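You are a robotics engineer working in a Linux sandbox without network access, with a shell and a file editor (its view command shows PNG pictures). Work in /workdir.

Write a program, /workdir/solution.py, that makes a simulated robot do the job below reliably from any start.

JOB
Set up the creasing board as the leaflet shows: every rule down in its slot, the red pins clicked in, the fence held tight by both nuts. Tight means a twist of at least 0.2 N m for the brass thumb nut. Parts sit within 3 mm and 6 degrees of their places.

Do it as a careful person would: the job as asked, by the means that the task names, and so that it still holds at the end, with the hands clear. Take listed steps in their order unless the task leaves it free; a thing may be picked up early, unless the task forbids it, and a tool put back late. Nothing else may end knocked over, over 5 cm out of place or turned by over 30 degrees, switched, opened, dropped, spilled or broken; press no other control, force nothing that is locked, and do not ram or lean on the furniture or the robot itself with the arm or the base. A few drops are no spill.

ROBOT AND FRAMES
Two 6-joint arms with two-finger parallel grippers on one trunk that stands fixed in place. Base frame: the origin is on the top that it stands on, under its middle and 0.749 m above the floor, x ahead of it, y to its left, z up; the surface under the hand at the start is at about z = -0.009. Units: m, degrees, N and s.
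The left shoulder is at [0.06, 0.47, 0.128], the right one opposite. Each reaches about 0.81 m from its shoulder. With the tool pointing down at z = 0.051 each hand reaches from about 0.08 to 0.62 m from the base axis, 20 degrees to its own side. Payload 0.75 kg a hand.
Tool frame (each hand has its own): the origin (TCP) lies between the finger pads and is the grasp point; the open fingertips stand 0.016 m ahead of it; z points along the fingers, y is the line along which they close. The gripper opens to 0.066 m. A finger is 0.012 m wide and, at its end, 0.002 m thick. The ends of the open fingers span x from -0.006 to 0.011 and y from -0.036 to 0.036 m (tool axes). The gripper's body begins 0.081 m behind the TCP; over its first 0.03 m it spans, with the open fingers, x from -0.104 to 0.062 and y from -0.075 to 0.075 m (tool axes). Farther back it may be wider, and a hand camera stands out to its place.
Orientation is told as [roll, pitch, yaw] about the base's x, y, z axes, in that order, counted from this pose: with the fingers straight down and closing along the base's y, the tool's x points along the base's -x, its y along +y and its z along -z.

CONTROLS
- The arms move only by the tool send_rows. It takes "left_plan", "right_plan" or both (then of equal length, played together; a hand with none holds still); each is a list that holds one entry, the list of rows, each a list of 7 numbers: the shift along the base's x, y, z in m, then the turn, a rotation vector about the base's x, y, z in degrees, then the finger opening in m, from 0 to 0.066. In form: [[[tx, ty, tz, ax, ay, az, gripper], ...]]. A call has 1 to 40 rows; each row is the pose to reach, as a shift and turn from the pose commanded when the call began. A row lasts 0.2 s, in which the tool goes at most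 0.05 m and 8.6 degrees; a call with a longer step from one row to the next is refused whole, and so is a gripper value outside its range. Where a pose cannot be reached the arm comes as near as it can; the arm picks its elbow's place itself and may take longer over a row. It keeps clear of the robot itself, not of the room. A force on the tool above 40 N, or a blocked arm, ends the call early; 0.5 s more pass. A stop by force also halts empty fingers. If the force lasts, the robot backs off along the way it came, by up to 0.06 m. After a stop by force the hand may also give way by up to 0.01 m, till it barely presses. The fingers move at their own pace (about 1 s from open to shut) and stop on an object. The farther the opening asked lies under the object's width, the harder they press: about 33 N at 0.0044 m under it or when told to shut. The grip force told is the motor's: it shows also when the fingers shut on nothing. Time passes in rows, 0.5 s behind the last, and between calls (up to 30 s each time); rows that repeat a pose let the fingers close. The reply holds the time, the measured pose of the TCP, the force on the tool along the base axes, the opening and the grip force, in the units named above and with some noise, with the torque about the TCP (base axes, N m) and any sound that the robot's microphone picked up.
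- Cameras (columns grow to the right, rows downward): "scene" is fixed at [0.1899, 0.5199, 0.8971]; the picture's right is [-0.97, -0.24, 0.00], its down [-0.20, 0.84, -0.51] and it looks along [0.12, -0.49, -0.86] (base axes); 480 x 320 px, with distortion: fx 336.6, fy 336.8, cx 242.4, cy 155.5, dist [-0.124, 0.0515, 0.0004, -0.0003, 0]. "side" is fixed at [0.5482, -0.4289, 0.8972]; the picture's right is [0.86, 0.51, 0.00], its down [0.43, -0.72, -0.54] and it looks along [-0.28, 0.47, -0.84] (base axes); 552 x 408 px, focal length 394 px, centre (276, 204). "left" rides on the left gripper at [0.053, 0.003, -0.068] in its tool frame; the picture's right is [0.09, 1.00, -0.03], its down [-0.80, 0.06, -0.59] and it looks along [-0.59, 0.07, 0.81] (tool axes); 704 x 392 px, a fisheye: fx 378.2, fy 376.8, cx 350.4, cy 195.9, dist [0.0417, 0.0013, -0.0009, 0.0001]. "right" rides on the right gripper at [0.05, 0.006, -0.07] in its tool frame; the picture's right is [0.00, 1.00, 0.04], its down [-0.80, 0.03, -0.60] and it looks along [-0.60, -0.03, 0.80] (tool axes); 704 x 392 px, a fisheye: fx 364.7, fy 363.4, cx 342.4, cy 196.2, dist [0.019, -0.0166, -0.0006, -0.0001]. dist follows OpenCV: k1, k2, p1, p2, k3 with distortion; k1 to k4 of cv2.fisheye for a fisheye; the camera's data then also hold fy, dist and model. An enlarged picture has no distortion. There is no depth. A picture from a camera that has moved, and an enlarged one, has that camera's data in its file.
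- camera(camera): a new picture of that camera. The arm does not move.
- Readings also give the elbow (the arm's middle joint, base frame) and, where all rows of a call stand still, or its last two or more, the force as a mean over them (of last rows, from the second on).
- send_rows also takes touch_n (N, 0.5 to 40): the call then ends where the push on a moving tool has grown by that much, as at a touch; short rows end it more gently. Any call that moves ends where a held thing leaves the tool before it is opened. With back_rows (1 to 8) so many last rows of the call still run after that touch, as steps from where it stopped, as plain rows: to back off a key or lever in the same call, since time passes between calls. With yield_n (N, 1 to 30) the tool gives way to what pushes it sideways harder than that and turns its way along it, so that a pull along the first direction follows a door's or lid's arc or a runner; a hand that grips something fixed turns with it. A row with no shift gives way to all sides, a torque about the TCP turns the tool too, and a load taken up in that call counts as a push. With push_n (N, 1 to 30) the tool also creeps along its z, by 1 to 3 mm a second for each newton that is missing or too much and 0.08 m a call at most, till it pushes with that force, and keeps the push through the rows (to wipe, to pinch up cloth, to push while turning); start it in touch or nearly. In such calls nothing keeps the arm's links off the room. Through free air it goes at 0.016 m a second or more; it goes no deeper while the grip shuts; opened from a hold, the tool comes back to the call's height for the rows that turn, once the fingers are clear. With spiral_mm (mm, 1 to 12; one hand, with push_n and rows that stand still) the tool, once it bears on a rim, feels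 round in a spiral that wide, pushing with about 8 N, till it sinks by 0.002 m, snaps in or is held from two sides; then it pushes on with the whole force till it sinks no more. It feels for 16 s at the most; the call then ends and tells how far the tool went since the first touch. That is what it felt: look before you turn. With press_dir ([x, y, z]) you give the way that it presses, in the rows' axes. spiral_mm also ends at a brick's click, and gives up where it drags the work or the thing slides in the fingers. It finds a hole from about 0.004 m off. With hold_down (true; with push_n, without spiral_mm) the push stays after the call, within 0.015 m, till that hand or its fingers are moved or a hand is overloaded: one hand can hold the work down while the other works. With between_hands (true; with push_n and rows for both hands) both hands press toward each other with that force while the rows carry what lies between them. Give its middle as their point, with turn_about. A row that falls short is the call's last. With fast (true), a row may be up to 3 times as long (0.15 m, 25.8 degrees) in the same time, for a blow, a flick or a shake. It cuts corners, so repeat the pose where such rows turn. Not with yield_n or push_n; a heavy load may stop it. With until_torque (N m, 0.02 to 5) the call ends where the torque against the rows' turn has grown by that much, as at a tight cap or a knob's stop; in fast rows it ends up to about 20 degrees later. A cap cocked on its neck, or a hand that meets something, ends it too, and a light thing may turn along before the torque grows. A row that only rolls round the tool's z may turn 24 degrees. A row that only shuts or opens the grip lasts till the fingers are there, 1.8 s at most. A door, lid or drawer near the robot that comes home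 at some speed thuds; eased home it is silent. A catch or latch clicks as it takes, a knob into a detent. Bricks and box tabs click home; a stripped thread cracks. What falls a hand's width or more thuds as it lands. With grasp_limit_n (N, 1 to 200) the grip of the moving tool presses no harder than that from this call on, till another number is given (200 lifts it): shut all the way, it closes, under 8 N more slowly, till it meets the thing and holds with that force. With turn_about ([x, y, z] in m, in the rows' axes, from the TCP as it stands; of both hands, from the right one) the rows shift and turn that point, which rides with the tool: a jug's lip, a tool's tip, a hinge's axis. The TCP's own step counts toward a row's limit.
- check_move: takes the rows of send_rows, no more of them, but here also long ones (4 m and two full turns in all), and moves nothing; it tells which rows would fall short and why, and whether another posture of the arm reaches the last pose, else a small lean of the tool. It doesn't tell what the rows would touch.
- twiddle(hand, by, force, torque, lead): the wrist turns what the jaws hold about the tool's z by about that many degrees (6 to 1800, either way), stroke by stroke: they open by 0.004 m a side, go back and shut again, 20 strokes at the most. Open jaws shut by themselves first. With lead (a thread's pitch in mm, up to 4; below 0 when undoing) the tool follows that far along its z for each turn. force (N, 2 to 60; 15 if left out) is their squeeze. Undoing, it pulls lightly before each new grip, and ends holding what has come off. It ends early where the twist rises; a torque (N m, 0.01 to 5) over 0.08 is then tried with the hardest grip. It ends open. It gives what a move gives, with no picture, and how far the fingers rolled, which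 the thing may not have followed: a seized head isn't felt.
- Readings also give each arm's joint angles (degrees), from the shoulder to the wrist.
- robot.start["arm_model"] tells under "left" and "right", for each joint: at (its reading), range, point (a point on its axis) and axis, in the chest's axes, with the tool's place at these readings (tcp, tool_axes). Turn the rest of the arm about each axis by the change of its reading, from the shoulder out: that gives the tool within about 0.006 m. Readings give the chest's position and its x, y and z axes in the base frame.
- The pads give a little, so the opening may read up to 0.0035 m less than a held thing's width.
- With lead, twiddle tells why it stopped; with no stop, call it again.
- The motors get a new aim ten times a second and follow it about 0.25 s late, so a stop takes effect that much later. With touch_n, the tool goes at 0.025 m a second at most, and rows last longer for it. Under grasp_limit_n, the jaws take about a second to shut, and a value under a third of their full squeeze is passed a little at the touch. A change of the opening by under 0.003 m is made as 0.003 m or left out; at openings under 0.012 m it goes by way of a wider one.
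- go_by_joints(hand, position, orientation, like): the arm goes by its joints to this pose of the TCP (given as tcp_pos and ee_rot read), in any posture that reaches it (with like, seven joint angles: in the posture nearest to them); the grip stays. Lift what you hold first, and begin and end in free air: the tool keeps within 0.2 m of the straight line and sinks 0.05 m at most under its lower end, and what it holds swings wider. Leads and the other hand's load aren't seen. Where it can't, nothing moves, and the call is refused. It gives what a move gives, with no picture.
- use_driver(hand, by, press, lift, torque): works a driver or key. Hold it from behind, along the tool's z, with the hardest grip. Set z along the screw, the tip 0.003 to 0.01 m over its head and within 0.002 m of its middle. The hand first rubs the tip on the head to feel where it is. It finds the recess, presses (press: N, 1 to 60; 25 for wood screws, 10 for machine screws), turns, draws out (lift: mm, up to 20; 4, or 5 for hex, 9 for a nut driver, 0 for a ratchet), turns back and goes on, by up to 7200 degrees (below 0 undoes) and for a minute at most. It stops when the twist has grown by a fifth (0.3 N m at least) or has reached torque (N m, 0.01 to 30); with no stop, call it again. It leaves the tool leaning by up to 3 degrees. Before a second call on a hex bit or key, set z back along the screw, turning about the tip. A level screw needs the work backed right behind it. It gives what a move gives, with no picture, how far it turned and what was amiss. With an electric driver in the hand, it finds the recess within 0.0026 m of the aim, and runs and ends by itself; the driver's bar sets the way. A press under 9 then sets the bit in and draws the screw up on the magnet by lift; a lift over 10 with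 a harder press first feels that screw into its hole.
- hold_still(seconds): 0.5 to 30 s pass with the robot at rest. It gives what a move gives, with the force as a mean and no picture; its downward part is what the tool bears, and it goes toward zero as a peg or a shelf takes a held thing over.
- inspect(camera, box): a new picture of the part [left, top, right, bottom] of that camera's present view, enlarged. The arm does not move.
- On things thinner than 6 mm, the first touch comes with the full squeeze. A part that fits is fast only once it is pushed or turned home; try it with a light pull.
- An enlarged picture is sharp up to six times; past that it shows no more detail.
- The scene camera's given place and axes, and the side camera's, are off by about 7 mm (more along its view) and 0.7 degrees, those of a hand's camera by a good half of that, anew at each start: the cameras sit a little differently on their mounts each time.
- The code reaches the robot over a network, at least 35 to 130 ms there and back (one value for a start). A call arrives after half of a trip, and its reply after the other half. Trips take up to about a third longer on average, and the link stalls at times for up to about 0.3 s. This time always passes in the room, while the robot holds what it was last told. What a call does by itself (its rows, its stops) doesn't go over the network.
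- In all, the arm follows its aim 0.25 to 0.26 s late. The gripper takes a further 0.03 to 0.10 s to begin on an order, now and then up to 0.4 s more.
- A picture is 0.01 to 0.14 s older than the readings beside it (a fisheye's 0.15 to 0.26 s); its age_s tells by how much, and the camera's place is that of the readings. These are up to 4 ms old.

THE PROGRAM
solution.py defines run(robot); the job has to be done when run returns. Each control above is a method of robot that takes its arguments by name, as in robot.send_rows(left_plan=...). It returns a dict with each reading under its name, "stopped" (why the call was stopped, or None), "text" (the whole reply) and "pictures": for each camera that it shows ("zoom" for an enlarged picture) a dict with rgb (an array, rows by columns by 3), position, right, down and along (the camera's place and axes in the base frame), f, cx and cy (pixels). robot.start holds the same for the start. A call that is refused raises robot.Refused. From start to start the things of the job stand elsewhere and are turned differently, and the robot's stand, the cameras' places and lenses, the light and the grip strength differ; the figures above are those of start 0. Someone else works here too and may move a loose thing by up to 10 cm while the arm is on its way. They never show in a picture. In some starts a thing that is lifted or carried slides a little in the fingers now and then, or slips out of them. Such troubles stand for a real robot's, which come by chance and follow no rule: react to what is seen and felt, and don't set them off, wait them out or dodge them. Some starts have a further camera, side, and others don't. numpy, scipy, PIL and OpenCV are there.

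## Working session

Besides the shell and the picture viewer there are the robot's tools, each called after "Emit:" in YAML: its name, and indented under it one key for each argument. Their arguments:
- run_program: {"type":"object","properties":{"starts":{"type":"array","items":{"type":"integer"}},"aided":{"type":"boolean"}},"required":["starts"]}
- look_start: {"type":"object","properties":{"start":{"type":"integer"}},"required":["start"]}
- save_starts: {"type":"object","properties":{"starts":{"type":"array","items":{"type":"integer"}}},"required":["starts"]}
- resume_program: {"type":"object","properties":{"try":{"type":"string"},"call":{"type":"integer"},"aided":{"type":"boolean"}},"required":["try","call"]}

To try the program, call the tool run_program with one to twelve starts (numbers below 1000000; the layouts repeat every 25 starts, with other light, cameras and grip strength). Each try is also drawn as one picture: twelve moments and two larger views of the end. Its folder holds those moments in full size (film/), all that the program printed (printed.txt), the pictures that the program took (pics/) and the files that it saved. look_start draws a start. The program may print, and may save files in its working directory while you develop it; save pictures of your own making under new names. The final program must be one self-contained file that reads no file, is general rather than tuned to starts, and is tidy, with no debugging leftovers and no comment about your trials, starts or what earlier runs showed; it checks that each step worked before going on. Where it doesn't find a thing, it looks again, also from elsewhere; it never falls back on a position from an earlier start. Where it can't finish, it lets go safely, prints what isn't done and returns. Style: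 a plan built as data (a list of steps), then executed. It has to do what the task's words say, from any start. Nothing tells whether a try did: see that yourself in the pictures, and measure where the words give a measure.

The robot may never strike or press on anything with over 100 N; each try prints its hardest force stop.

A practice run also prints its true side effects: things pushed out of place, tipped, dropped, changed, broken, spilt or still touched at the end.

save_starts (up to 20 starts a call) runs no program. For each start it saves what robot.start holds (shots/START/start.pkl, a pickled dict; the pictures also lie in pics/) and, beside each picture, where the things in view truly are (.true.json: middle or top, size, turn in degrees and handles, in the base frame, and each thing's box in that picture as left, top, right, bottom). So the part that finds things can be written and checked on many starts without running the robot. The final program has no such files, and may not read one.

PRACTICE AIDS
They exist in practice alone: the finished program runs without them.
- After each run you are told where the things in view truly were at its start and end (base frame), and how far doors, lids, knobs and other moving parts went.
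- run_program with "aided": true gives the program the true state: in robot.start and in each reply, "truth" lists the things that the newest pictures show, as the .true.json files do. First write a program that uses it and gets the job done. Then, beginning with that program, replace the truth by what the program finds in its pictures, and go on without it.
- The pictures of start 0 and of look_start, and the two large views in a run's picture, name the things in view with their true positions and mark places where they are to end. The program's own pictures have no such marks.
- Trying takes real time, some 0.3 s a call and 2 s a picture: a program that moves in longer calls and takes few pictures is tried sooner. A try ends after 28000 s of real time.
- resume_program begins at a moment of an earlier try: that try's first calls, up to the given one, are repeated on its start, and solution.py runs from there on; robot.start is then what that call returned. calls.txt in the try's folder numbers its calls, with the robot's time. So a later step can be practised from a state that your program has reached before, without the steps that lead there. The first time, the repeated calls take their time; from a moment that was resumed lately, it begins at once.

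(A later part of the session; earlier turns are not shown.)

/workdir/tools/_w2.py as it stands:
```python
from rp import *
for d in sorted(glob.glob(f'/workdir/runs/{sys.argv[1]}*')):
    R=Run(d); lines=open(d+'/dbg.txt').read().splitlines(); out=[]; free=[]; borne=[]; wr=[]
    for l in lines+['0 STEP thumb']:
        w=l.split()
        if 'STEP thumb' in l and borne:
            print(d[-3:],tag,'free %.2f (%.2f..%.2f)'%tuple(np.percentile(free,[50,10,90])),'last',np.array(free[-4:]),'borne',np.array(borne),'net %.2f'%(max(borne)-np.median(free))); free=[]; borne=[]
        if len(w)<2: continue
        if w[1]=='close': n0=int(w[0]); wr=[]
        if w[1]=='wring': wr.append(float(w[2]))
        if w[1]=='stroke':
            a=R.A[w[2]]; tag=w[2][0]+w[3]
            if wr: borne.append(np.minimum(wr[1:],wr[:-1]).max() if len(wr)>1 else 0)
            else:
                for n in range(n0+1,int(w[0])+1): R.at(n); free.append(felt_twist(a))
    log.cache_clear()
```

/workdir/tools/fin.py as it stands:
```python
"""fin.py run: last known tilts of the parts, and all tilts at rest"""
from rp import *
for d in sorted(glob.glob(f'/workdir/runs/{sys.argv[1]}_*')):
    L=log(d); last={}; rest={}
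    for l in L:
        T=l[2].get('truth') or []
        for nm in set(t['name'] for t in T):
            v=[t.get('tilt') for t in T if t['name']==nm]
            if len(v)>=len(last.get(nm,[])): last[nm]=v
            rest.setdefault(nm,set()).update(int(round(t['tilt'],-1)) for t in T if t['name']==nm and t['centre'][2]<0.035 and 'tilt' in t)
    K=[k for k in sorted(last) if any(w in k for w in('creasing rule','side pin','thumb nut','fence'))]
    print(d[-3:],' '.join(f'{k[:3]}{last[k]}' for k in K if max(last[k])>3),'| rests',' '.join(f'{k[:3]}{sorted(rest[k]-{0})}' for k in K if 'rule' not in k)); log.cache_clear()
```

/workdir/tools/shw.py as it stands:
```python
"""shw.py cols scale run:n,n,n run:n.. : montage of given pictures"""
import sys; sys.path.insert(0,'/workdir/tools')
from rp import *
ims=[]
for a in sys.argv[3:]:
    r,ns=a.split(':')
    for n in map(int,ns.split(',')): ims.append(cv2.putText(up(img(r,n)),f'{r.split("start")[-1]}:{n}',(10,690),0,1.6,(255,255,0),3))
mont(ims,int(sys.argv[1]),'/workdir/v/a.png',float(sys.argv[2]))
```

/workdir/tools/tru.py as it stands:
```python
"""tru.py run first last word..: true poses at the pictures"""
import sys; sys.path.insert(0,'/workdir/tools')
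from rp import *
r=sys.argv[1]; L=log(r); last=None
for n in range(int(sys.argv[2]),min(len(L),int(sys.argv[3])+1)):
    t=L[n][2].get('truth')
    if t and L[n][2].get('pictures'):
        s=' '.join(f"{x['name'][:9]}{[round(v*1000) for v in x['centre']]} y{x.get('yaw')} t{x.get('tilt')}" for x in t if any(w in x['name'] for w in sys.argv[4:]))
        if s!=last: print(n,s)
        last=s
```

Emit:
run_program:
  starts: [448,449,450,451,452,453,454,455,456,457,458,459]
  aided: true

```text
start 448: the program ran to its end; ended at 2032 s after 1440 calls; force stops 0; side effects: none; picture: runs/050_start448/film.png
truly, at the start (base frame, m): creasing board middle [0.329, 0.167, 0.022], turned -94.0 degrees; long creasing rule middle [0.389, 0.454, 0.019], turned 74.0 degrees; long creasing rule middle [0.356, 0.464, 0.019], turned 74.0 degrees; medium creasing rule middle [0.332, 0.502, 0.019], turned 74.0 degrees; medium creasing rule middle [0.283, 0.454, 0.019], turned 74.0 degrees; short creasing rule middle [0.307, 0.415, 0.019], turned 74.0 degrees; short creasing rule middle [0.307, 0.54, 0.019], turned 74.0 degrees; short creasing rule middle [0.269, 0.53, 0.019], turned 74.0 degrees; short creasing rule middle [0.247, 0.453, 0.019], turned 74.0 degrees; blue fence bar middle [0.313, -0.025, 0.009], turned 8.0 degrees; red side pin middle [0.386, -0.138, 0.007], turned 54.0 degrees; brass thumb nut middle [0.282, -0.075, 0.007], turned -139.0 degrees; red side pin middle [0.454, -0.127, 0.007], turned 168.0 degrees; brass thumb nut middle [0.195, -0.083, 0.007], turned -154.0 degrees; brown cocoa cake middle [0.37, -0.445, 0.024], turned 92.0 degrees; yellow cherry cake middle [0.435, -0.438, 0.025], turned 92.0 degrees
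truly, at the end (base frame, m): creasing board middle [0.329, 0.167, 0.022], turned -94.0 degrees; long creasing rule middle [0.259, 0.171, 0.018], turned -93.0 degrees; long creasing rule middle [0.358, 0.165, 0.018], turned -94.0 degrees; medium creasing rule middle [0.313, 0.243, 0.018], turned -4.0 degrees; medium creasing rule middle [0.304, 0.093, 0.018], turned -3.0 degrees; short creasing rule middle [0.387, 0.238, 0.018], turned -3.0 degrees; short creasing rule middle [0.24, 0.247, 0.018], turned -3.0 degrees; short creasing rule middle [0.23, 0.097, 0.018], turned -4.0 degrees; short creasing rule middle [0.378, 0.088, 0.018], turned -3.0 degrees; blue fence bar middle [0.431, 0.161, 0.027], turned 86.0 degrees; red side pin middle [0.356, 0.28, 0.023], turned -71.0 degrees; brass thumb nut middle [0.434, 0.22, 0.043], turned -96.0 degrees; red side pin middle [0.276, 0.285, 0.023], turned -151.0 degrees; brass thumb nut middle [0.427, 0.1, 0.043], turned -121.0 degrees; pink layer cake middle [0.303, -0.379, 0.023], turned 92.0 degrees; green coconut cake middle [0.237, -0.384, 0.025], turned 92.0 degrees
The creasing board is set up.

start 449: the program ran to its end; ended at 3252 s after 2450 calls; force stops 0; side effects: none; picture: runs/050_start449/film.png
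truly, at the start (base frame, m): creasing board middle [0.371, 0.091, 0.022], turned -88.0 degrees; long creasing rule middle [0.461, 0.391, 0.019], turned 94.0 degrees; long creasing rule middle [0.427, 0.388, 0.019], turned 94.0 degrees; medium creasing rule middle [0.391, 0.416, 0.019], turned 94.0 degrees; medium creasing rule middle [0.362, 0.353, 0.019], turned 94.0 degrees; short creasing rule middle [0.398, 0.326, 0.019], turned 94.0 degrees; short creasing rule middle [0.355, 0.443, 0.019], turned -85.0 degrees; short creasing rule middle [0.323, 0.421, 0.019], turned 94.0 degrees; short creasing rule middle [0.329, 0.341, 0.019], turned 94.0 degrees; blue fence bar middle [0.406, -0.089, 0.009], turned -1.0 degrees; red side pin middle [0.39, -0.127, 0.007], turned -89.0 degrees; brass thumb nut middle [0.148, -0.088, 0.007], turned 10.0 degrees; red side pin middle [0.464, -0.17, 0.007], turned -144.0 degrees; brass thumb nut middle [0.172, -0.261, 0.007], turned 30.0 degrees; pin holder middle [0.388, -0.21, 0.009], turned -47.0 degrees; slotted rule holder middle [0.393, 0.386, 0.008], turned -86.0 degrees
truly, at the end (base frame, m): creasing board middle [0.373, 0.09, 0.022], turned -89.0 degrees; long creasing rule middle [0.403, 0.09, 0.018], turned -89.0 degrees; long creasing rule middle [0.303, 0.088, 0.018], turned 91.0 degrees; medium creasing rule middle [0.352, 0.164, 0.018], turned -179.0 degrees; medium creasing rule middle [0.355, 0.014, 0.018], turned -179.0 degrees; short creasing rule middle [0.425, 0.165, 0.018], turned -179.0 degrees; short creasing rule middle [0.429, 0.015, 0.018], turned 1.0 degrees; short creasing rule middle [0.281, 0.013, 0.018], turned -179.0 degrees; short creasing rule middle [0.277, 0.163, 0.018], turned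 -179.0 degrees; blue fence bar middle [0.475, 0.091, 0.027], turned 91.0 degrees; red side pin middle [0.391, 0.205, 0.023], turned -117.0 degrees; brass thumb nut middle [0.476, 0.032, 0.043], turned 106.0 degrees; red side pin middle [0.311, 0.203, 0.023], turned -134.0 degrees; brass thumb nut middle [0.474, 0.152, 0.043], turned 61.0 degrees; green coconut cake middle [0.266, -0.416, 0.024], turned 99.0 degrees; pink layer cake middle [0.329, -0.405, 0.023], turned 99.0 degrees
Setback: the short rule is no longer where it was
Setback: the fence is no longer where it was
Setback: the fence does not go into its place
Setback: the left arm: stopped in row 6 (left hand): the held thing left the tool; the commanded pose is now the measured one
Setback: the left arm: stopped in row 1 (left hand): the held thing left the tool; the commanded pose is now the measured one
Setback: the thumb nut is no longer where it was
The creasing board is set up.

start 450: the program ran to its end; ended at 2213 s after 1711 calls; force stops 0; side effects: none; picture: runs/050_start450/film.png
truly, at the start (base frame, m): creasing board middle [0.354, -0.014, 0.014], turned -94.0 degrees; long creasing rule middle [0.372, 0.283, 0.01], turned 87.0 degrees; long creasing rule middle [0.338, 0.285, 0.01], turned 87.0 degrees; medium creasing rule middle [0.306, 0.317, 0.01], turned 87.0 degrees; medium creasing rule middle [0.268, 0.259, 0.01], turned 87.0 degrees; short creasing rule middle [0.3, 0.227, 0.01], turned 87.0 degrees; short creasing rule middle [0.273, 0.349, 0.01], turned 87.0 degrees; short creasing rule middle [0.238, 0.331, 0.01], turned 87.0 degrees; short creasing rule middle [0.234, 0.251, 0.01], turned 87.0 degrees; blue fence bar middle [0.282, -0.182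, 0.0], turned -12.0 degrees; red side pin middle [0.314, -0.332, -0.002], turned 112.0 degrees; brass thumb nut middle [0.245, -0.269, -0.002], turned 118.0 degrees; red side pin middle [0.443, -0.234, -0.002], turned 112.0 degrees; brass thumb nut middle [0.353, -0.331, -0.002], turned -168.0 degrees; slotted rule holder middle [0.303, 0.287, -0.001], turned -93.0 degrees; pin holder middle [0.373, -0.257, 0.0], turned -93.0 degrees
truly, at the end (base frame, m): creasing board middle [0.353, -0.013, 0.014], turned -93.0 degrees; long creasing rule middle [0.283, -0.009, 0.009], turned -93.0 degrees; long creasing rule middle [0.382, -0.015, 0.009], turned -93.0 degrees; medium creasing rule middle [0.328, -0.087, 0.009], turned -3.0 degrees; medium creasing rule middle [0.337, 0.063, 0.009], turned 177.0 degrees; short creasing rule middle [0.263, 0.067, 0.009], turned 177.0 degrees; short creasing rule middle [0.255, -0.082, 0.009], turned -3.0 degrees; short creasing rule middle [0.402, -0.091, 0.009], turned -3.0 degrees; short creasing rule middle [0.411, 0.059, 0.009], turned 177.0 degrees; blue fence bar middle [0.455, -0.018, 0.018], turned -93.0 degrees; red side pin middle [0.299, 0.105, 0.014], turned -138.0 degrees; brass thumb nut middle [0.451, -0.079, 0.034], turned 118.0 degrees; red side pin middle [0.379, 0.101, 0.014], turned -140.0 degrees; brass thumb nut middle [0.458, 0.041, 0.034], turned -135.0 degrees; pink layer cake middle [0.294, -0.468, 0.014], turned 87.0 degrees; green coconut cake middle [0.23, -0.464, 0.016], turned 87.0 degrees
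Setback: the left arm: stopped in row 6 (left hand): the held thing left the tool; the commanded pose is now the measured one
The creasing board is set up.

start 451: the program ran to its end; ended at 2380 s after 1800 calls; force stops 0; side effects: none; picture: runs/050_start451/film.png
truly, at the start (base frame, m): creasing board middle [0.341, 0.054, 0.015], turned -90.0 degrees; long creasing rule middle [0.362, 0.308, 0.012], turned 87.0 degrees; long creasing rule middle [0.328, 0.31, 0.012], turned 87.0 degrees; medium creasing rule middle [0.295, 0.342, 0.012], turned 87.0 degrees; medium creasing rule middle [0.258, 0.284, 0.012], turned 87.0 degrees; short creasing rule middle [0.291, 0.252, 0.012], turned 87.0 degrees; short creasing rule middle [0.263, 0.374, 0.012], turned 87.0 degrees; short creasing rule middle [0.228, 0.355, 0.012], turned 87.0 degrees; short creasing rule middle [0.224, 0.276, 0.012], turned 87.0 degrees; blue fence bar middle [0.318, -0.156, 0.002], turned 1.0 degrees; red side pin middle [0.39, -0.286, 0.0], turned -39.0 degrees; brass thumb nut middle [0.171, -0.265, 0.0], turned -36.0 degrees; red side pin middle [0.486, -0.218, 0.0], turned 154.0 degrees; brass thumb nut middle [0.275, -0.357, 0.0], turned 28.0 degrees; pin holder middle [0.391, -0.229, 0.002], turned -89.0 degrees; slotted rule holder middle [0.293, 0.312, 0.001], turned -93.0 degrees
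truly, at the end (base frame, m): creasing board middle [0.339, 0.053, 0.015], turned -91.0 degrees; long creasing rule middle [0.269, 0.054, 0.011], turned 89.0 degrees; long creasing rule middle [0.369, 0.052, 0.011], turned 89.0 degrees; medium creasing rule middle [0.319, -0.022, 0.011], turned -1.0 degrees; medium creasing rule middle [0.32, 0.128, 0.011], turned 179.0 degrees; short creasing rule middle [0.247, 0.129, 0.011], turned 179.0 degrees; short creasing rule middle [0.244, -0.021, 0.011], turned 179.0 degrees; short creasing rule middle [0.392, -0.023, 0.011], turned 179.0 degrees; short creasing rule middle [0.394, 0.127, 0.011], turned 179.0 degrees; blue fence bar middle [0.441, 0.051, 0.02], turned 89.0 degrees; red side pin middle [0.281, 0.168, 0.016], turned -136.0 degrees; brass thumb nut middle [0.441, -0.009, 0.036], turned -82.0 degrees; red side pin middle [0.361, 0.167, 0.016], turned -165.0 degrees; brass thumb nut middle [0.442, 0.111, 0.036], turned 59.0 degrees; green coconut cake middle [0.265, -0.446, 0.017], turned 91.0 degrees; pink layer cake middle [0.329, -0.445, 0.016], turned 91.0 degrees
Setback: the right arm: stopped in row 15 (right hand): the held thing left the tool; the commanded pose is now the measured one
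The creasing board is set up.

start 452: the program ran to its end; ended at 2067 s after 1530 calls; force stops 0; side effects: none; picture: runs/050_start452/film.png
truly, at the start (base frame, m): 
truly, at the end (base frame, m): creasing board middle [0.369, 0.035, 0.019], turned 99.0 degrees; long creasing rule middle [0.339, 0.031, 0.014], turned 99.0 degrees; long creasing rule middle [0.437, 0.046, 0.014], turned -81.0 degrees; medium creasing rule middle [0.376, 0.112, 0.014], turned -171.0 degrees; medium creasing rule middle [0.4, -0.036, 0.014], turned 9.0 degrees; short creasing rule middle [0.304, 0.101, 0.014], turned -171.0 degrees; short creasing rule middle [0.45, 0.124, 0.014], turned 9.0 degrees; short creasing rule middle [0.474, -0.024, 0.014], turned -171.0 degrees; short creasing rule middle [0.327, -0.047, 0.014], turned 9.0 degrees; blue fence bar middle [0.268, 0.019, 0.023], turned 99.0 degrees; red side pin middle [0.367, -0.081, 0.019], turned -152.0 degrees; brass thumb nut middle [0.277, -0.04, 0.039], turned 71.0 degrees; red side pin middle [0.446, -0.069, 0.019], turned -80.0 degrees; brass thumb nut middle [0.258, 0.079, 0.039], turned -23.0 degrees; green coconut cake middle [0.302, -0.444, 0.021], turned 94.0 degrees; pink layer cake middle [0.365, -0.44, 0.019], turned 94.0 degrees
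The creasing board is set up.

start 453: the program ran to its end; ended at 2340 s after 1724 calls; force stops 0; side effects: none; picture: runs/050_start453/film.png
truly, at the start (base frame, m): creasing board middle [0.224, 0.033, 0.021], turned -176.0 degrees; long creasing rule middle [0.348, 0.299, 0.017], turned 83.0 degrees; long creasing rule middle [0.314, 0.303, 0.017], turned 83.0 degrees; medium creasing rule middle [0.284, 0.337, 0.017], turned 83.0 degrees; medium creasing rule middle [0.243, 0.282, 0.017], turned 83.0 degrees; short creasing rule middle [0.273, 0.248, 0.017], turned -96.0 degrees; short creasing rule middle [0.254, 0.371, 0.017], turned 83.0 degrees; short creasing rule middle [0.218, 0.355, 0.017], turned 83.0 degrees; short creasing rule middle [0.208, 0.276, 0.017], turned 83.0 degrees; blue fence bar middle [0.231, -0.134, 0.007], turned -176.0 degrees; red side pin middle [0.278, -0.19, 0.005], turned -18.0 degrees; brass thumb nut middle [0.005, -0.165, 0.005], turned -7.0 degrees; red side pin middle [0.387, -0.163, 0.005], turned 133.0 degrees; brass thumb nut middle [0.116, -0.18, 0.005], turned 167.0 degrees; creasing board leaflet middle [0.537, 0.048, 0.131], turned -93.0 degrees; pin holder middle [0.324, -0.241, 0.007], turned -51.0 degrees
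truly, at the end (base frame, m): creasing board middle [0.222, 0.03, 0.021], turned -177.0 degrees; long creasing rule middle [0.217, 0.1, 0.016], turned -177.0 degrees; long creasing rule middle [0.223, 0.0, 0.016], turned -177.0 degrees; medium creasing rule middle [0.146, 0.045, 0.016], turned 94.0 degrees; medium creasing rule middle [0.296, 0.054, 0.016], turned -86.0 degrees; short creasing rule middle [0.291, 0.128, 0.016], turned -86.0 degrees; short creasing rule middle [0.3, -0.02, 0.016], turned 94.0 degrees; short creasing rule middle [0.15, -0.029, 0.016], turned 94.0 degrees; short creasing rule middle [0.142, 0.119, 0.016], turned 94.0 degrees; blue fence bar middle [0.227, -0.072, 0.025], turned -177.0 degrees; red side pin middle [0.333, 0.097, 0.021], turned -145.0 degrees; brass thumb nut middle [0.168, -0.075, 0.041], turned -115.0 degrees; red side pin middle [0.338, 0.017, 0.021], turned -118.0 degrees; brass thumb nut middle [0.288, -0.068, 0.041], turned 92.0 degrees; pink layer cake middle [0.282, -0.429, 0.021], turned 89.0 degrees; green coconut cake middle [0.218, -0.427, 0.023], turned 89.0 degrees
Setback: the left arm: stopped in row 6 (left hand): the held thing left the tool; the commanded pose is now the measured one
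Setback: the thumb nut is no longer where it was
Setback: the right arm: stopped in row 4 (right hand): the held thing left the tool; the commanded pose is now the measured one
The creasing board is set up.

start 454: the program ran to its end; ended at 1808 s after 1292 calls; force stops 0; side effects: none; picture: runs/050_start454/film.png
truly, at the start (base frame, m): creasing board middle [0.283, 0.135, 0.016], turned 1.0 degrees; long creasing rule middle [0.446, 0.426, 0.013], turned 103.0 degrees; long creasing rule middle [0.413, 0.419, 0.013], turned 103.0 degrees; medium creasing rule middle [0.373, 0.44, 0.013], turned 103.0 degrees; medium creasing rule middle [0.353, 0.374, 0.013], turned 103.0 degrees; short creasing rule middle [0.393, 0.352, 0.013], turned 103.0 degrees; short creasing rule middle [0.333, 0.461, 0.013], turned 103.0 degrees; short creasing rule middle [0.304, 0.434, 0.013], turned 103.0 degrees; short creasing rule middle [0.323, 0.356, 0.013], turned 103.0 degrees; blue fence bar middle [0.283, -0.224, 0.003], turned -12.0 degrees; red side pin middle [0.289, -0.156, 0.001], turned -113.0 degrees; brass thumb nut middle [0.151, -0.058, 0.001], turned 53.0 degrees; red side pin middle [0.429, -0.086, 0.001], turned 51.0 degrees; brass thumb nut middle [0.207, -0.095, 0.001], turned -87.0 degrees; pin holder middle [0.397, -0.166, 0.003], turned -111.0 degrees; slotted rule holder middle [0.379, 0.411, 0.002], turned -77.0 degrees
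truly, at the end (base frame, m): creasing board middle [0.283, 0.135, 0.016], turned 1.0 degrees; long creasing rule middle [0.283, 0.165, 0.012], turned -179.0 degrees; long creasing rule middle [0.283, 0.065, 0.012], turned -179.0 degrees; medium creasing rule middle [0.358, 0.116, 0.012], turned 91.0 degrees; medium creasing rule middle [0.208, 0.114, 0.012], turned 91.0 degrees; short creasing rule middle [0.357, 0.19, 0.012], turned 91.0 degrees; short creasing rule middle [0.358, 0.041, 0.012], turned 91.0 degrees; short creasing rule middle [0.208, 0.041, 0.012], turned 91.0 degrees; short creasing rule middle [0.207, 0.188, 0.012], turned 91.0 degrees; blue fence bar middle [0.282, 0.237, 0.021], turned -179.0 degrees; red side pin middle [0.168, 0.154, 0.017], turned -178.0 degrees; brass thumb nut middle [0.222, 0.236, 0.037], turned 30.0 degrees; red side pin middle [0.168, 0.074, 0.017], turned -164.0 degrees; brass thumb nut middle [0.342, 0.237, 0.037], turned -60.0 degrees; green coconut cake middle [0.238, -0.402, 0.018], turned 89.0 degrees; pink layer cake middle [0.304, -0.4, 0.017], turned 89.0 degrees
The creasing board is set up.

start 455: the program ran to its end; ended at 1863 s after 1350 calls; force stops 0; side effects: none; picture: runs/050_start455/film.png
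truly, at the start (base frame, m): creasing board middle [0.305, -0.014, 0.017], turned 156.0 degrees; long creasing rule middle [0.489, 0.298, 0.013], turned 62.0 degrees; long creasing rule middle [0.459, 0.314, 0.013], turned 62.0 degrees; medium creasing rule middle [0.444, 0.357, 0.013], turned 62.0 degrees; medium creasing rule middle [0.385, 0.32, 0.013], turned 62.0 degrees; short creasing rule middle [0.401, 0.278, 0.013], turned -119.0 degrees; short creasing rule middle [0.428, 0.399, 0.013], turned 62.0 degrees; short creasing rule middle [0.389, 0.398, 0.013], turned 62.0 degrees; short creasing rule middle [0.351, 0.327, 0.013], turned 62.0 degrees; blue fence bar middle [0.604, -0.267, 0.003], turned -24.0 degrees; red side pin middle [0.28, -0.307, 0.001], turned -88.0 degrees; brass thumb nut middle [0.105, -0.206, 0.001], turned 128.0 degrees; red side pin middle [0.38, -0.259, 0.017], turned 75.0 degrees; brass thumb nut middle [0.222, -0.236, 0.001], turned -164.0 degrees; pin holder middle [0.355, -0.263, 0.003], turned -80.0 degrees; slotted rule holder middle [0.429, 0.331, 0.002], turned -118.0 degrees
truly, at the end (base frame, m): creasing board middle [0.305, -0.014, 0.017], turned 156.0 degrees; long creasing rule middle [0.334, 0.05, 0.012], turned -24.0 degrees; long creasing rule middle [0.293, -0.041, 0.012], turned 156.0 degrees; medium creasing rule middle [0.244, 0.034, 0.012], turned -114.0 degrees; medium creasing rule middle [0.381, -0.026, 0.012], turned 66.0 degrees; short creasing rule middle [0.275, 0.103, 0.012], turned -114.0 degrees; short creasing rule middle [0.411, 0.041, 0.012], turned -114.0 degrees; short creasing rule middle [0.215, -0.033, 0.012], turned -114.0 degrees; short creasing rule middle [0.352, -0.093,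 0.012], turned 66.0 degrees; blue fence bar middle [0.264, -0.106, 0.021], turned 156.0 degrees; red side pin middle [0.434, -0.005, 0.017], turned 53.0 degrees; brass thumb nut middle [0.318, -0.131, 0.037], turned 97.0 degrees; red side pin middle [0.402, -0.079, 0.017], turned 2.0 degrees; brass thumb nut middle [0.209, -0.083, 0.037], turned -174.0 degrees; pink layer cake middle [0.303, -0.445, 0.017], turned 110.0 degrees; green coconut cake middle [0.254, -0.48, 0.019], turned 84.0 degrees
The creasing board is set up.

start 456: the program ran to its end; ended at 2361 s after 1755 calls; force stops 0; side effects: none; picture: runs/050_start456/film.png
truly, at the start (base frame, m): creasing board middle [0.368, 0.108, 0.022], turned -95.0 degrees; long creasing rule middle [0.479, 0.403, 0.019], turned 99.0 degrees; long creasing rule middle [0.445, 0.398, 0.019], turned 99.0 degrees; medium creasing rule middle [0.407, 0.423, 0.019], turned 99.0 degrees; medium creasing rule middle [0.383, 0.358, 0.019], turned 99.0 degrees; short creasing rule middle [0.421, 0.334, 0.019], turned 99.0 degrees; short creasing rule middle [0.369, 0.447, 0.019], turned 99.0 degrees; short creasing rule middle [0.338, 0.422, 0.019], turned 99.0 degrees; short creasing rule middle [0.351, 0.343, 0.019], turned 99.0 degrees; blue fence bar middle [0.344, -0.066, 0.009], turned -2.0 degrees; red side pin middle [0.355, -0.272, 0.007], turned -89.0 degrees; brass thumb nut middle [0.25, -0.128, 0.007], turned 114.0 degrees; red side pin middle [0.42, -0.121, 0.007], turned 91.0 degrees; brass thumb nut middle [0.143, -0.233, 0.007], turned 9.0 degrees; slotted rule holder middle [0.411, 0.393, 0.008], turned -81.0 degrees; pin holder middle [0.394, -0.186, 0.009], turned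 -124.0 degrees
truly, at the end (base frame, m): creasing board middle [0.368, 0.108, 0.022], turned -95.0 degrees; long creasing rule middle [0.398, 0.105, 0.018], turned 85.0 degrees; long creasing rule middle [0.298, 0.114, 0.018], turned 85.0 degrees; medium creasing rule middle [0.355, 0.184, 0.018], turned 175.0 degrees; medium creasing rule middle [0.341, 0.035, 0.018], turned 175.0 degrees; short creasing rule middle [0.428, 0.178, 0.018], turned 175.0 degrees; short creasing rule middle [0.415, 0.028, 0.018], turned -5.0 degrees; short creasing rule middle [0.267, 0.041, 0.018], turned 175.0 degrees; short creasing rule middle [0.281, 0.191, 0.018], turned 175.0 degrees; blue fence bar middle [0.47, 0.099, 0.027], turned -95.0 degrees; red side pin middle [0.319, 0.228, 0.023], turned -124.0 degrees; brass thumb nut middle [0.464, 0.039, 0.043], turned 145.0 degrees; red side pin middle [0.398, 0.22, 0.023], turned -125.0 degrees; brass thumb nut middle [0.475, 0.158, 0.043], turned 23.0 degrees; green coconut cake middle [0.267, -0.434, 0.024], turned 81.0 degrees; green coconut cake middle [0.279, -0.369, 0.024], turned 81.0 degrees
Setback: the fence is no longer where it was
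The creasing board is set up.

start 457: the program ran to its end; ended at 2111 s after 1584 calls; force stops 0; side effects: none; picture: runs/050_start457/film.png
truly, at the start (base frame, m): creasing board middle [0.348, 0.114, 0.016], turned -86.0 degrees; long creasing rule middle [0.362, 0.398, 0.012], turned 87.0 degrees; long creasing rule middle [0.328, 0.4, 0.012], turned 87.0 degrees; medium creasing rule middle [0.296, 0.432, 0.012], turned 87.0 degrees; medium creasing rule middle [0.259, 0.374, 0.012], turned 87.0 degrees; short creasing rule middle [0.291, 0.342, 0.012], turned 87.0 degrees; short creasing rule middle [0.264, 0.464, 0.012], turned 87.0 degrees; short creasing rule middle [0.229, 0.446, 0.012], turned 87.0 degrees; short creasing rule middle [0.224, 0.366, 0.012], turned 87.0 degrees; blue fence bar middle [0.321, -0.097, 0.003], turned 16.0 degrees; red side pin middle [0.395, -0.259, 0.001], turned -97.0 degrees; brass thumb nut middle [0.217, -0.191, 0.001], turned -39.0 degrees; red side pin middle [0.492, -0.119, 0.001], turned -98.0 degrees; brass thumb nut middle [0.286, -0.156, 0.001], turned 11.0 degrees; pink layer cake middle [0.372, -0.44, 0.017], turned 95.0 degrees; pink layer cake middle [0.362, -0.517, 0.017], turned 96.0 degrees
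truly, at the end (base frame, m): creasing board middle [0.348, 0.114, 0.016], turned -86.0 degrees; long creasing rule middle [0.278, 0.108, 0.011], turned -86.0 degrees; long creasing rule middle [0.378, 0.116, 0.011], turned 94.0 degrees; medium creasing rule middle [0.322, 0.187, 0.011], turned -176.0 degrees; medium creasing rule middle [0.333, 0.038, 0.011], turned -176.0 degrees; short creasing rule middle [0.396, 0.193, 0.011], turned -176.0 degrees; short creasing rule middle [0.248, 0.182, 0.011], turned -176.0 degrees; short creasing rule middle [0.259, 0.032, 0.011], turned -176.0 degrees; short creasing rule middle [0.407, 0.044, 0.011], turned -175.0 degrees; blue fence bar middle [0.45, 0.122, 0.021], turned -86.0 degrees; red side pin middle [0.279, 0.224, 0.017], turned -145.0 degrees; brass thumb nut middle [0.454, 0.062, 0.037], turned -25.0 degrees; red side pin middle [0.359, 0.23, 0.017], turned -130.0 degrees; brass thumb nut middle [0.445, 0.182, 0.036], turned 34.0 degrees; green coconut cake middle [0.301, -0.382, 0.018], turned 95.0 degrees; green coconut cake middle [0.306, -0.449, 0.018], turned 95.0 degrees
Setback: the left arm: stopped in row 6 (left hand): the held thing left the tool; the commanded pose is now the measured one
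The creasing board is set up.

start 458: the program ran to its end; ended at 1935 s after 1469 calls; force stops 0; side effects: none; picture: runs/050_start458/film.png
truly, at the start (base frame, m): creasing board middle [0.325, 0.144, 0.016], turned -85.0 degrees; long creasing rule middle [0.389, 0.408, 0.013], turned 92.0 degrees; long creasing rule middle [0.355, 0.407, 0.013], turned 92.0 degrees; medium creasing rule middle [0.32, 0.436, 0.013], turned 92.0 degrees; medium creasing rule middle [0.287, 0.374, 0.013], turned -88.0 degrees; short creasing rule middle [0.323, 0.346, 0.013], turned 92.0 degrees; short creasing rule middle [0.285, 0.464, 0.013], turned 92.0 degrees; short creasing rule middle [0.251, 0.443, 0.013], turned 92.0 degrees; short creasing rule middle [0.254, 0.363, 0.013], turned 92.0 degrees; blue fence bar middle [0.317, -0.035, 0.003], turned 7.0 degrees; red side pin middle [0.359, -0.243, 0.001], turned -140.0 degrees; brass thumb nut middle [0.24, -0.116, 0.001], turned 8.0 degrees; red side pin middle [0.395, -0.171, 0.001], turned 37.0 degrees; brass thumb nut middle [0.221, -0.162, 0.001], turned -179.0 degrees; brown cocoa cake middle [0.423, -0.472, 0.018], turned 96.0 degrees; pink layer cake middle [0.356, -0.475, 0.017], turned 96.0 degrees
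truly, at the end (base frame, m): creasing board middle [0.324, 0.144, 0.016], turned -85.0 degrees; long creasing rule middle [0.354, 0.146, 0.012], turned 95.0 degrees; long creasing rule middle [0.254, 0.138, 0.012], turned 95.0 degrees; medium creasing rule middle [0.298, 0.217, 0.012], turned -175.0 degrees; medium creasing rule middle [0.31, 0.067, 0.012], turned 5.0 degrees; short creasing rule middle [0.372, 0.223, 0.012], turned -175.0 degrees; short creasing rule middle [0.224, 0.211, 0.012], turned -175.0 degrees; short creasing rule middle [0.237, 0.061, 0.012], turned -175.0 degrees; short creasing rule middle [0.384, 0.074, 0.012], turned -175.0 degrees; blue fence bar middle [0.426, 0.153, 0.021], turned 95.0 degrees; red side pin middle [0.334, 0.26, 0.017], turned -132.0 degrees; brass thumb nut middle [0.421, 0.212, 0.037], turned 35.0 degrees; red side pin middle [0.255, 0.254, 0.017], turned -144.0 degrees; brass thumb nut middle [0.431, 0.093, 0.037], turned 34.0 degrees; green coconut cake middle [0.273, -0.428, 0.018], turned 99.0 degrees; green coconut cake middle [0.264, -0.361, 0.018], turned 99.0 degrees
The creasing board is set up.

start 459: the program ran to its end; ended at 1894 s after 1335 calls; force stops 0; side effects: none; picture: runs/050_start459/film.png
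truly, at the start (base frame, m): creasing board middle [0.271, 0.107, 0.02], turned -89.0 degrees; long creasing rule middle [0.366, 0.424, 0.016], turned 96.0 degrees; long creasing rule middle [0.332, 0.421, 0.016], turned 96.0 degrees; medium creasing rule middle [0.296, 0.447, 0.016], turned 96.0 degrees; medium creasing rule middle [0.268, 0.384, 0.016], turned 96.0 degrees; short creasing rule middle [0.304, 0.357, 0.016], turned -85.0 degrees; short creasing rule middle [0.259, 0.473, 0.016], turned 96.0 degrees; short creasing rule middle [0.226, 0.45, 0.016], turned -84.0 degrees; short creasing rule middle [0.235, 0.371, 0.016], turned 96.0 degrees; blue fence bar middle [0.314, -0.075, 0.007], turned 4.0 degrees; red side pin middle [0.331, -0.117, 0.005], turned -110.0 degrees; brass thumb nut middle [0.233, -0.156, 0.005], turned -139.0 degrees; red side pin middle [0.454, -0.109, 0.005], turned -51.0 degrees; brass thumb nut middle [0.309, -0.286, 0.005], turned 39.0 degrees; brown cocoa cake middle [0.364, -0.447, 0.022], turned 91.0 degrees; yellow cherry cake middle [0.427, -0.443, 0.022], turned 91.0 degrees
truly, at the end (base frame, m): creasing board middle [0.271, 0.107, 0.02], turned -89.0 degrees; long creasing rule middle [0.302, 0.108, 0.015], turned 92.0 degrees; long creasing rule middle [0.201, 0.106, 0.015], turned 91.0 degrees; medium creasing rule middle [0.249, 0.182, 0.015], turned -178.0 degrees; medium creasing rule middle [0.254, 0.032, 0.015], turned -179.0 degrees; short creasing rule middle [0.324, 0.184, 0.015], turned 2.0 degrees; short creasing rule middle [0.328, 0.034, 0.015], turned -179.0 degrees; short creasing rule middle [0.179, 0.03, 0.015], turned 2.0 degrees; short creasing rule middle [0.176, 0.18, 0.015], turned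 -179.0 degrees; blue fence bar middle [0.373, 0.11, 0.025], turned 92.0 degrees; red side pin middle [0.208, 0.221, 0.021], turned -152.0 degrees; brass thumb nut middle [0.375, 0.05, 0.041], turned -28.0 degrees; red side pin middle [0.288, 0.223, 0.021], turned -152.0 degrees; brass thumb nut middle [0.372, 0.17, 0.041], turned 92.0 degrees; green coconut cake middle [0.245, -0.407, 0.022], turned 88.0 degrees; pink layer cake middle [0.3, -0.445, 0.021], turned 91.0 degrees
The creasing board is set up.
```

```bash
cd /workdir/tools && python3 fin.py 050; python3 _w2.py 050 | awk '{print $1,$2,$NF}' | tr '\n' ';'; echo; grep -c "view missed" ../runs/050*/dbg.txt | tr '\n' ' '; grep -v "creep\|track\|wring\|stroke\|hover\|close" ../runs/050_start449/dbg.txt | sed -n '/STEP fence/,/STEP thumb/p' | cut -c1-150;  grep -v "creep\|track" ../runs/050_start449/dbg.txt | grep -B6 -A6 "short rule is no longer" | cut -c1-150
```

```text
448  | rests blu[] bra[] red[90]
449  | rests blu[] bra[] red[90]
450  | rests blu[] bra[] red[90]
451  | rests blu[10] bra[] red[10, 90]
452  | rests blu[] bra[] red[10, 90]
453  | rests blu[] bra[180] red[10, 90]
454  | rests blu[] bra[] red[90]
455  | rests blu[] bra[] red[10, 90]
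456  | rests blu[] bra[] red[90]
457  | rests blu[] bra[] red[90]
458  | rests blu[] bra[] red[90]
459  | rests blu[] bra[] red[10, 90]
448 l0 0.37;448 l0 0.42;449 l3 0.42;449 l0 0.35;450 r0 0.39;450 l1 0.45;451 r1 0.44;451 l0 0.43;452 r0 0.49;452 l0 0.43;453 r0 0.41;453 r0 0.40;454 l0 0.30;454 l0 0.34;455 r0 0.41;455 r0 0.35;456 l1 0.37;456 l0 0.36;457 l0 0.38;457 l0 0.39;458 l0 0.45;458 l0 0.39;459 l0 0.38;459 l0 0.48;
../runs/050_start448/dbg.txt:0 ../runs/050_start449/dbg.txt:0 ../runs/050_start450/dbg.txt:1 ../runs/050_start451/dbg.txt:0 ../runs/050_start452/dbg.txt:0 ../runs/050_start453/dbg.txt:1 ../runs/050_start454/dbg.txt:0 ../runs/050_start455/dbg.txt:1 ../runs/050_start456/dbg.txt:0 ../runs/050_start457/dbg.txt:1 ../runs/050_start458/dbg.txt:0 ../runs/050_start459/dbg.txt:0  713 STEP fence
 718 leads fence [(0.26, array([395.52, -87.63,  12.02]))]
 722 stereo fence [1.71 1.11 1.61 1.23] 0.79 [408.96 -89.17   9.43] tilt 0.99
 724 countersink 27.057184 0
 724 height fence inf
 724 leg 61.33 right 3 [  0. -94.  21.]
 740 load 23.60 56 0.75 [ 1.69  0.04 -4.2  -0.21  0.43 -0.1 ]
 754 INSERT fence 0 -1.06
 765 stereo fence [1.68 1.27 1.33 1.12] 0.79 [282.28  89.27  38.07] tilt 0.12
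 767 countersink 23.32665 0
 767 height fence inf
 767 leg 13.75 left 0 place
 769 TROUBLE the fence is no longer where it was
 781 stereo fence [1.69 1.06 1.6  1.07] 0.80 [282.19  89.21  38.07] tilt 0.19
 783 countersink 9.920894 0
 783 height fence inf
 783 leg 74.80 left 63 place
 799 load 23.60 63 0.80 [-1.   -0.08  0.01  0.85  0.27 -0.12]
 801 offered 30 0.83 [-0.01  0.63  0.38 -0.39 -0.3   0.55]
 818 load 17.50 28 0.90 [-0.14 -1.01  0.32 -0.68  0.42  0.18]
 820 offered 69 0.76 [ 1.39 -0.6  -0.26  0.31  0.02 -0.16]
 838 load 23.60 47 0.59 [-0.28  0.14  0.27 -0.2  -0.17 -0.15]
 847 INSERT fence 0 25.11
 850 load 23.60 46 0.55 [ 1.13 -0.32  0.56  0.28  0.37  0.02]
 862 INSERT fence 1 30.49
 865 load 23.60 61 0.76 [-0.25  0.28 -4.02  0.65  0.27  0.24]
 879 INSERT fence 2 25.30
 882 load 23.60 62 0.76 [ 0.21 -0.11  0.15  0.26  0.08  0.01]
 896 INSERT fence 3 26.92
 899 load 23.60 61 0.74 [ 0.51  0.05  0.19 -0.11  0.31  0.01]
 914 INSERT fence 4 25.52
 917 load 23.60 63 0.77 [-0.05  0.24 -0.4   0.05  0.45  0.03]
 930 INSERT fence 5 26.61
 933 load 23.60 63 0.77 [-0.28 -0.   -0.22  0.18  0.3  -0.08]
 948 INSERT fence 6 26.01
 951 load 23.60 63 0.77 [-0.46  0.17  0.49  0.06  0.36 -0.  ]
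 966 INSERT fence 7 26.66
 969 load 23.60 54 0.71 [ 0.22 -0.23 -0.02  0.28  0.06  0.03]
 985 INSERT fence 8 26.73
 988 load 23.60 56 0.72 [ 0.21 -0.28  0.17  0.31  0.13  0.08]
1000 INSERT fence 9 27.00
1003 load 23.60 59 0.76 [ 0.42  0.22 -0.18 -0.31  0.5  -0.04]
1022 INSERT fence 10 17.28
1025 load 23.60 56 0.74 [-0.61 -0.08  0.15  0.12  0.03  0.03]
1034 INSERT fence 11 27.14
1059 TROUBLE the fence does not go into its place
1071 stereo fence [1.59 1.23 1.49 1.19] 0.70 [373.35 101.83  38.22] tilt 0.36
1073 countersink 2.1241932 0
1073 height fence inf
1073 leg 68.01 left 63 place
1090 load 23.60 54 0.68 [ 0.19 -0.13 -0.25  1.24  0.45  0.2 ]
1092 offered 37 0.82 [-2.25  0.94  0.44 -0.34 -0.34  0.34]
1110 load 17.50 30 1.00 [ 0.66  1.26  0.12 -0.17  0.31 -3.59]
1112 offered 71 0.78 [ 1.    0.01  0.06  0.6  -0.53  0.09]
1130 load 23.60 55 0.68 [ 1.21  0.13 -0.59 -0.55  0.28 -0.28]
1149 INSERT fence 0 21.06
1152 load 23.60 60 0.73 [ 0.23 -0.25 -3.3   0.79  0.11  0.32]
1177 INSERT fence 1 -0.35
1187 stereo fence [1.63 1.09 1.55 0.98] 0.75 [476.48  93.85  26.69] tilt 0.42
1189 countersink 61.912308 0
1189 height fence 0.07
1195 crest long rule 24.672396 -0.30 [-0.6 -1.5 -1.5]
1199 crest long rule 20.452635 -0.50 [-0.6  -2.25 -2.25]
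1203 crest medium rule 27.038885 -0.30 [ 0.6  -1.5  -0.75]
1207 crest medium rule 28.065163 0.10 [ 0.2  -2.25 -1.5 ]
1211 crest short rule 34.132187 0.10 [ 0.2  -1.5  -0.75]
1215 crest short rule 34.26071 -0.30 [ 1.4  -0.75 -0.75]
1219 crest short rule 31.096336 0.90 [-0.2  -2.25 -3.  ]
1223 crest short rule 32.460506 0.30 [ 1.4  -0.75 -0.75]
1223 STEP thumb nut
 334 crest short rule 33.415215 0.50 [ 0.6 -1.5 -1.5]
 334 height short rule 0.00
 334 STEP short rule
 340 crest short rule 39.79001 0.10 [-1.4  -2.25 -1.5 ]
 340 height short rule inf
 340 leg 22.55 left 2 place
 342 TROUBLE the short rule is no longer where it was
 354 crest short rule 30.788836 -0.50 [-1.  -1.5 -1.5]
 354 height short rule inf
 354 leg 22.67 left 2 place
 356 crest short rule 31.024254 0.70 [ 1.4 -3.  -3. ]
 366 close 0.90 [-0.38 -0.66 -1.26  0.22 -0.05 -0.17]
 388 INSERT short rule 0 0.59
```

```bash
cd /workdir/tools && python3 tru.py 050_start449 760 1190 fence "creasing board" | grep -v "^[0-9]* creasing \[[0-9, -]*\] y[-0-9.]* t[0-9]*$" | sed 's/creasing \[[0-9]*, [-0-9]*, 1[0-9][0-9]\][^ ]* y[-0-9.]* t[0-9]*//' | cut -c1-130; grep -v "creep" ../runs/050_start449/dbg.txt | awk '$1>=767 && $1<=770 || $1>835 && $1<900' | cut -c1-150; python3 shw.py 4 0.5 050_start449:767,769,783,1073,838,839,865,866
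```

```text
761 creasing [371, 91, 22] y-88.0 t0 blue fenc[279, 89, 38] y92.0 t0
799 creasing [371, 91, 22] y-88.0 t0 blue fenc[246, 1, 136] y-173.0 t44
818 creasing [371, 91, 22] y-88.0 t0 blue fenc[242, -1, 136] y-52.0 t134
838 creasing [371, 91, 22] y-88.0 t0 blue fenc[470, 94, 85] y92.0 t179 
850 creasing [371, 91, 22] y-88.0 t0 blue fenc[474, 93, 87] y92.0 t180 
853 creasing [371, 91, 22] y-88.0 t0 blue fenc[386, 103, 207] y39.0 t180
865 creasing [371, 91, 22] y-88.0 t0 blue fenc[473, 92, 86] y92.0 t180 
882 creasing [371, 91, 22] y-88.0 t0 blue fenc[474, 94, 89] y92.0 t179 
899 creasing [371, 91, 22] y-88.0 t0 blue fenc[474, 93, 86] y92.0 t179 
902 creasing [371, 91, 22] y-88.0 t0 blue fenc[387, 105, 208] y40.0 t180
917 creasing [371, 91, 22] y-88.0 t0 blue fenc[475, 90, 89] y92.0 t179 
933 creasing [371, 91, 22] y-88.0 t0 blue fenc[472, 93, 84] y92.0 t179 
951 creasing [371, 91, 22] y-88.0 t0 blue fenc[473, 90, 90] y92.0 t179 
969 creasing [371, 91, 22] y-88.0 t0 blue fenc[474, 93, 87] y92.0 t179 
988 creasing [371, 91, 22] y-88.0 t0 blue fenc[474, 92, 95] y92.0 t178 
1003 creasing [371, 91, 22] y-88.0 t0 blue fenc[474, 92, 90] y92.0 t178 
1025 creasing [371, 91, 22] y-88.0 t0 blue fenc[474, 93, 88] y92.0 t179 
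1067 creasing [371, 91, 22] y-88.0 t0 blue fenc[370, 102, 38] y38.0 t180
1090 creasing [371, 91, 22] y-88.0 t0 blue fenc[248, 0, 136] y-173.0 t136
1110 creasing [371, 91, 22] y-88.0 t0 blue fenc[246, -1, 137] y-54.0 t46
1112 creasing [371, 91, 22] y-88.0 t0 blue fenc[246, -1, 136] y-54.0 t46
1130 creasing [371, 91, 22] y-88.0 t0 blue fenc[471, 96, 83] y91.0 t0 
1133 creasing [371, 91, 22] y-88.0 t0 blue fenc[353, 78, 201] y-140.0 t1
1152 creasing [371, 91, 22] y-88.0 t0 blue fenc[473, 94, 83] y92.0 t1 
1155 creasing [371, 91, 22] y-88.0 t0 blue fenc[353, 77, 209] y-140.0 t0
1183 creasing [371, 91, 22] y-88.0 t0 blue fenc[473, 94, 27] y92.0 t0
1187 creasing [371, 91, 22] y-88.0 t0 blue fenc[473, 94, 27] y92.0 t0 
 767 countersink 23.32665 0
 767 height fence inf
 767 leg 13.75 left 0 place
 769 hover 52 0.54 [ 0.04 -0.25 -0.19  0.02 -0.   -0.03]
 769 TROUBLE the fence is no longer where it was
 838 load 23.60 47 0.59 [-0.28  0.14  0.27 -0.2  -0.17 -0.15]
 839 track board 15 1.00 [ 0.13 -0.44 -0.01 -0.    0.    0.07]
 847 INSERT fence 0 25.11
 850 load 23.60 46 0.55 [ 1.13 -0.32  0.56  0.28  0.37  0.02]
 851 track board 14 1.00 [0.23 0.1  0.   0.   0.   0.02]
 853 track board 63 0.84 [ 0.12  0.55  0.01  0.    0.01 -0.05]
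 862 INSERT fence 1 30.49
 865 load 23.60 61 0.76 [-0.25  0.28 -4.02  0.65  0.27  0.24]
 866 track board 15 1.00 [ 0.11 -0.55 -0.01 -0.    0.    0.04]
 879 INSERT fence 2 25.30
 882 load 23.60 62 0.76 [ 0.21 -0.11  0.15  0.26  0.08  0.01]
 883 track board 15 1.00 [-0.05  0.57  0.01  0.   -0.   -0.02]
 896 INSERT fence 3 26.92
 899 load 23.60 61 0.74 [ 0.51  0.05  0.19 -0.11  0.31  0.01]
```

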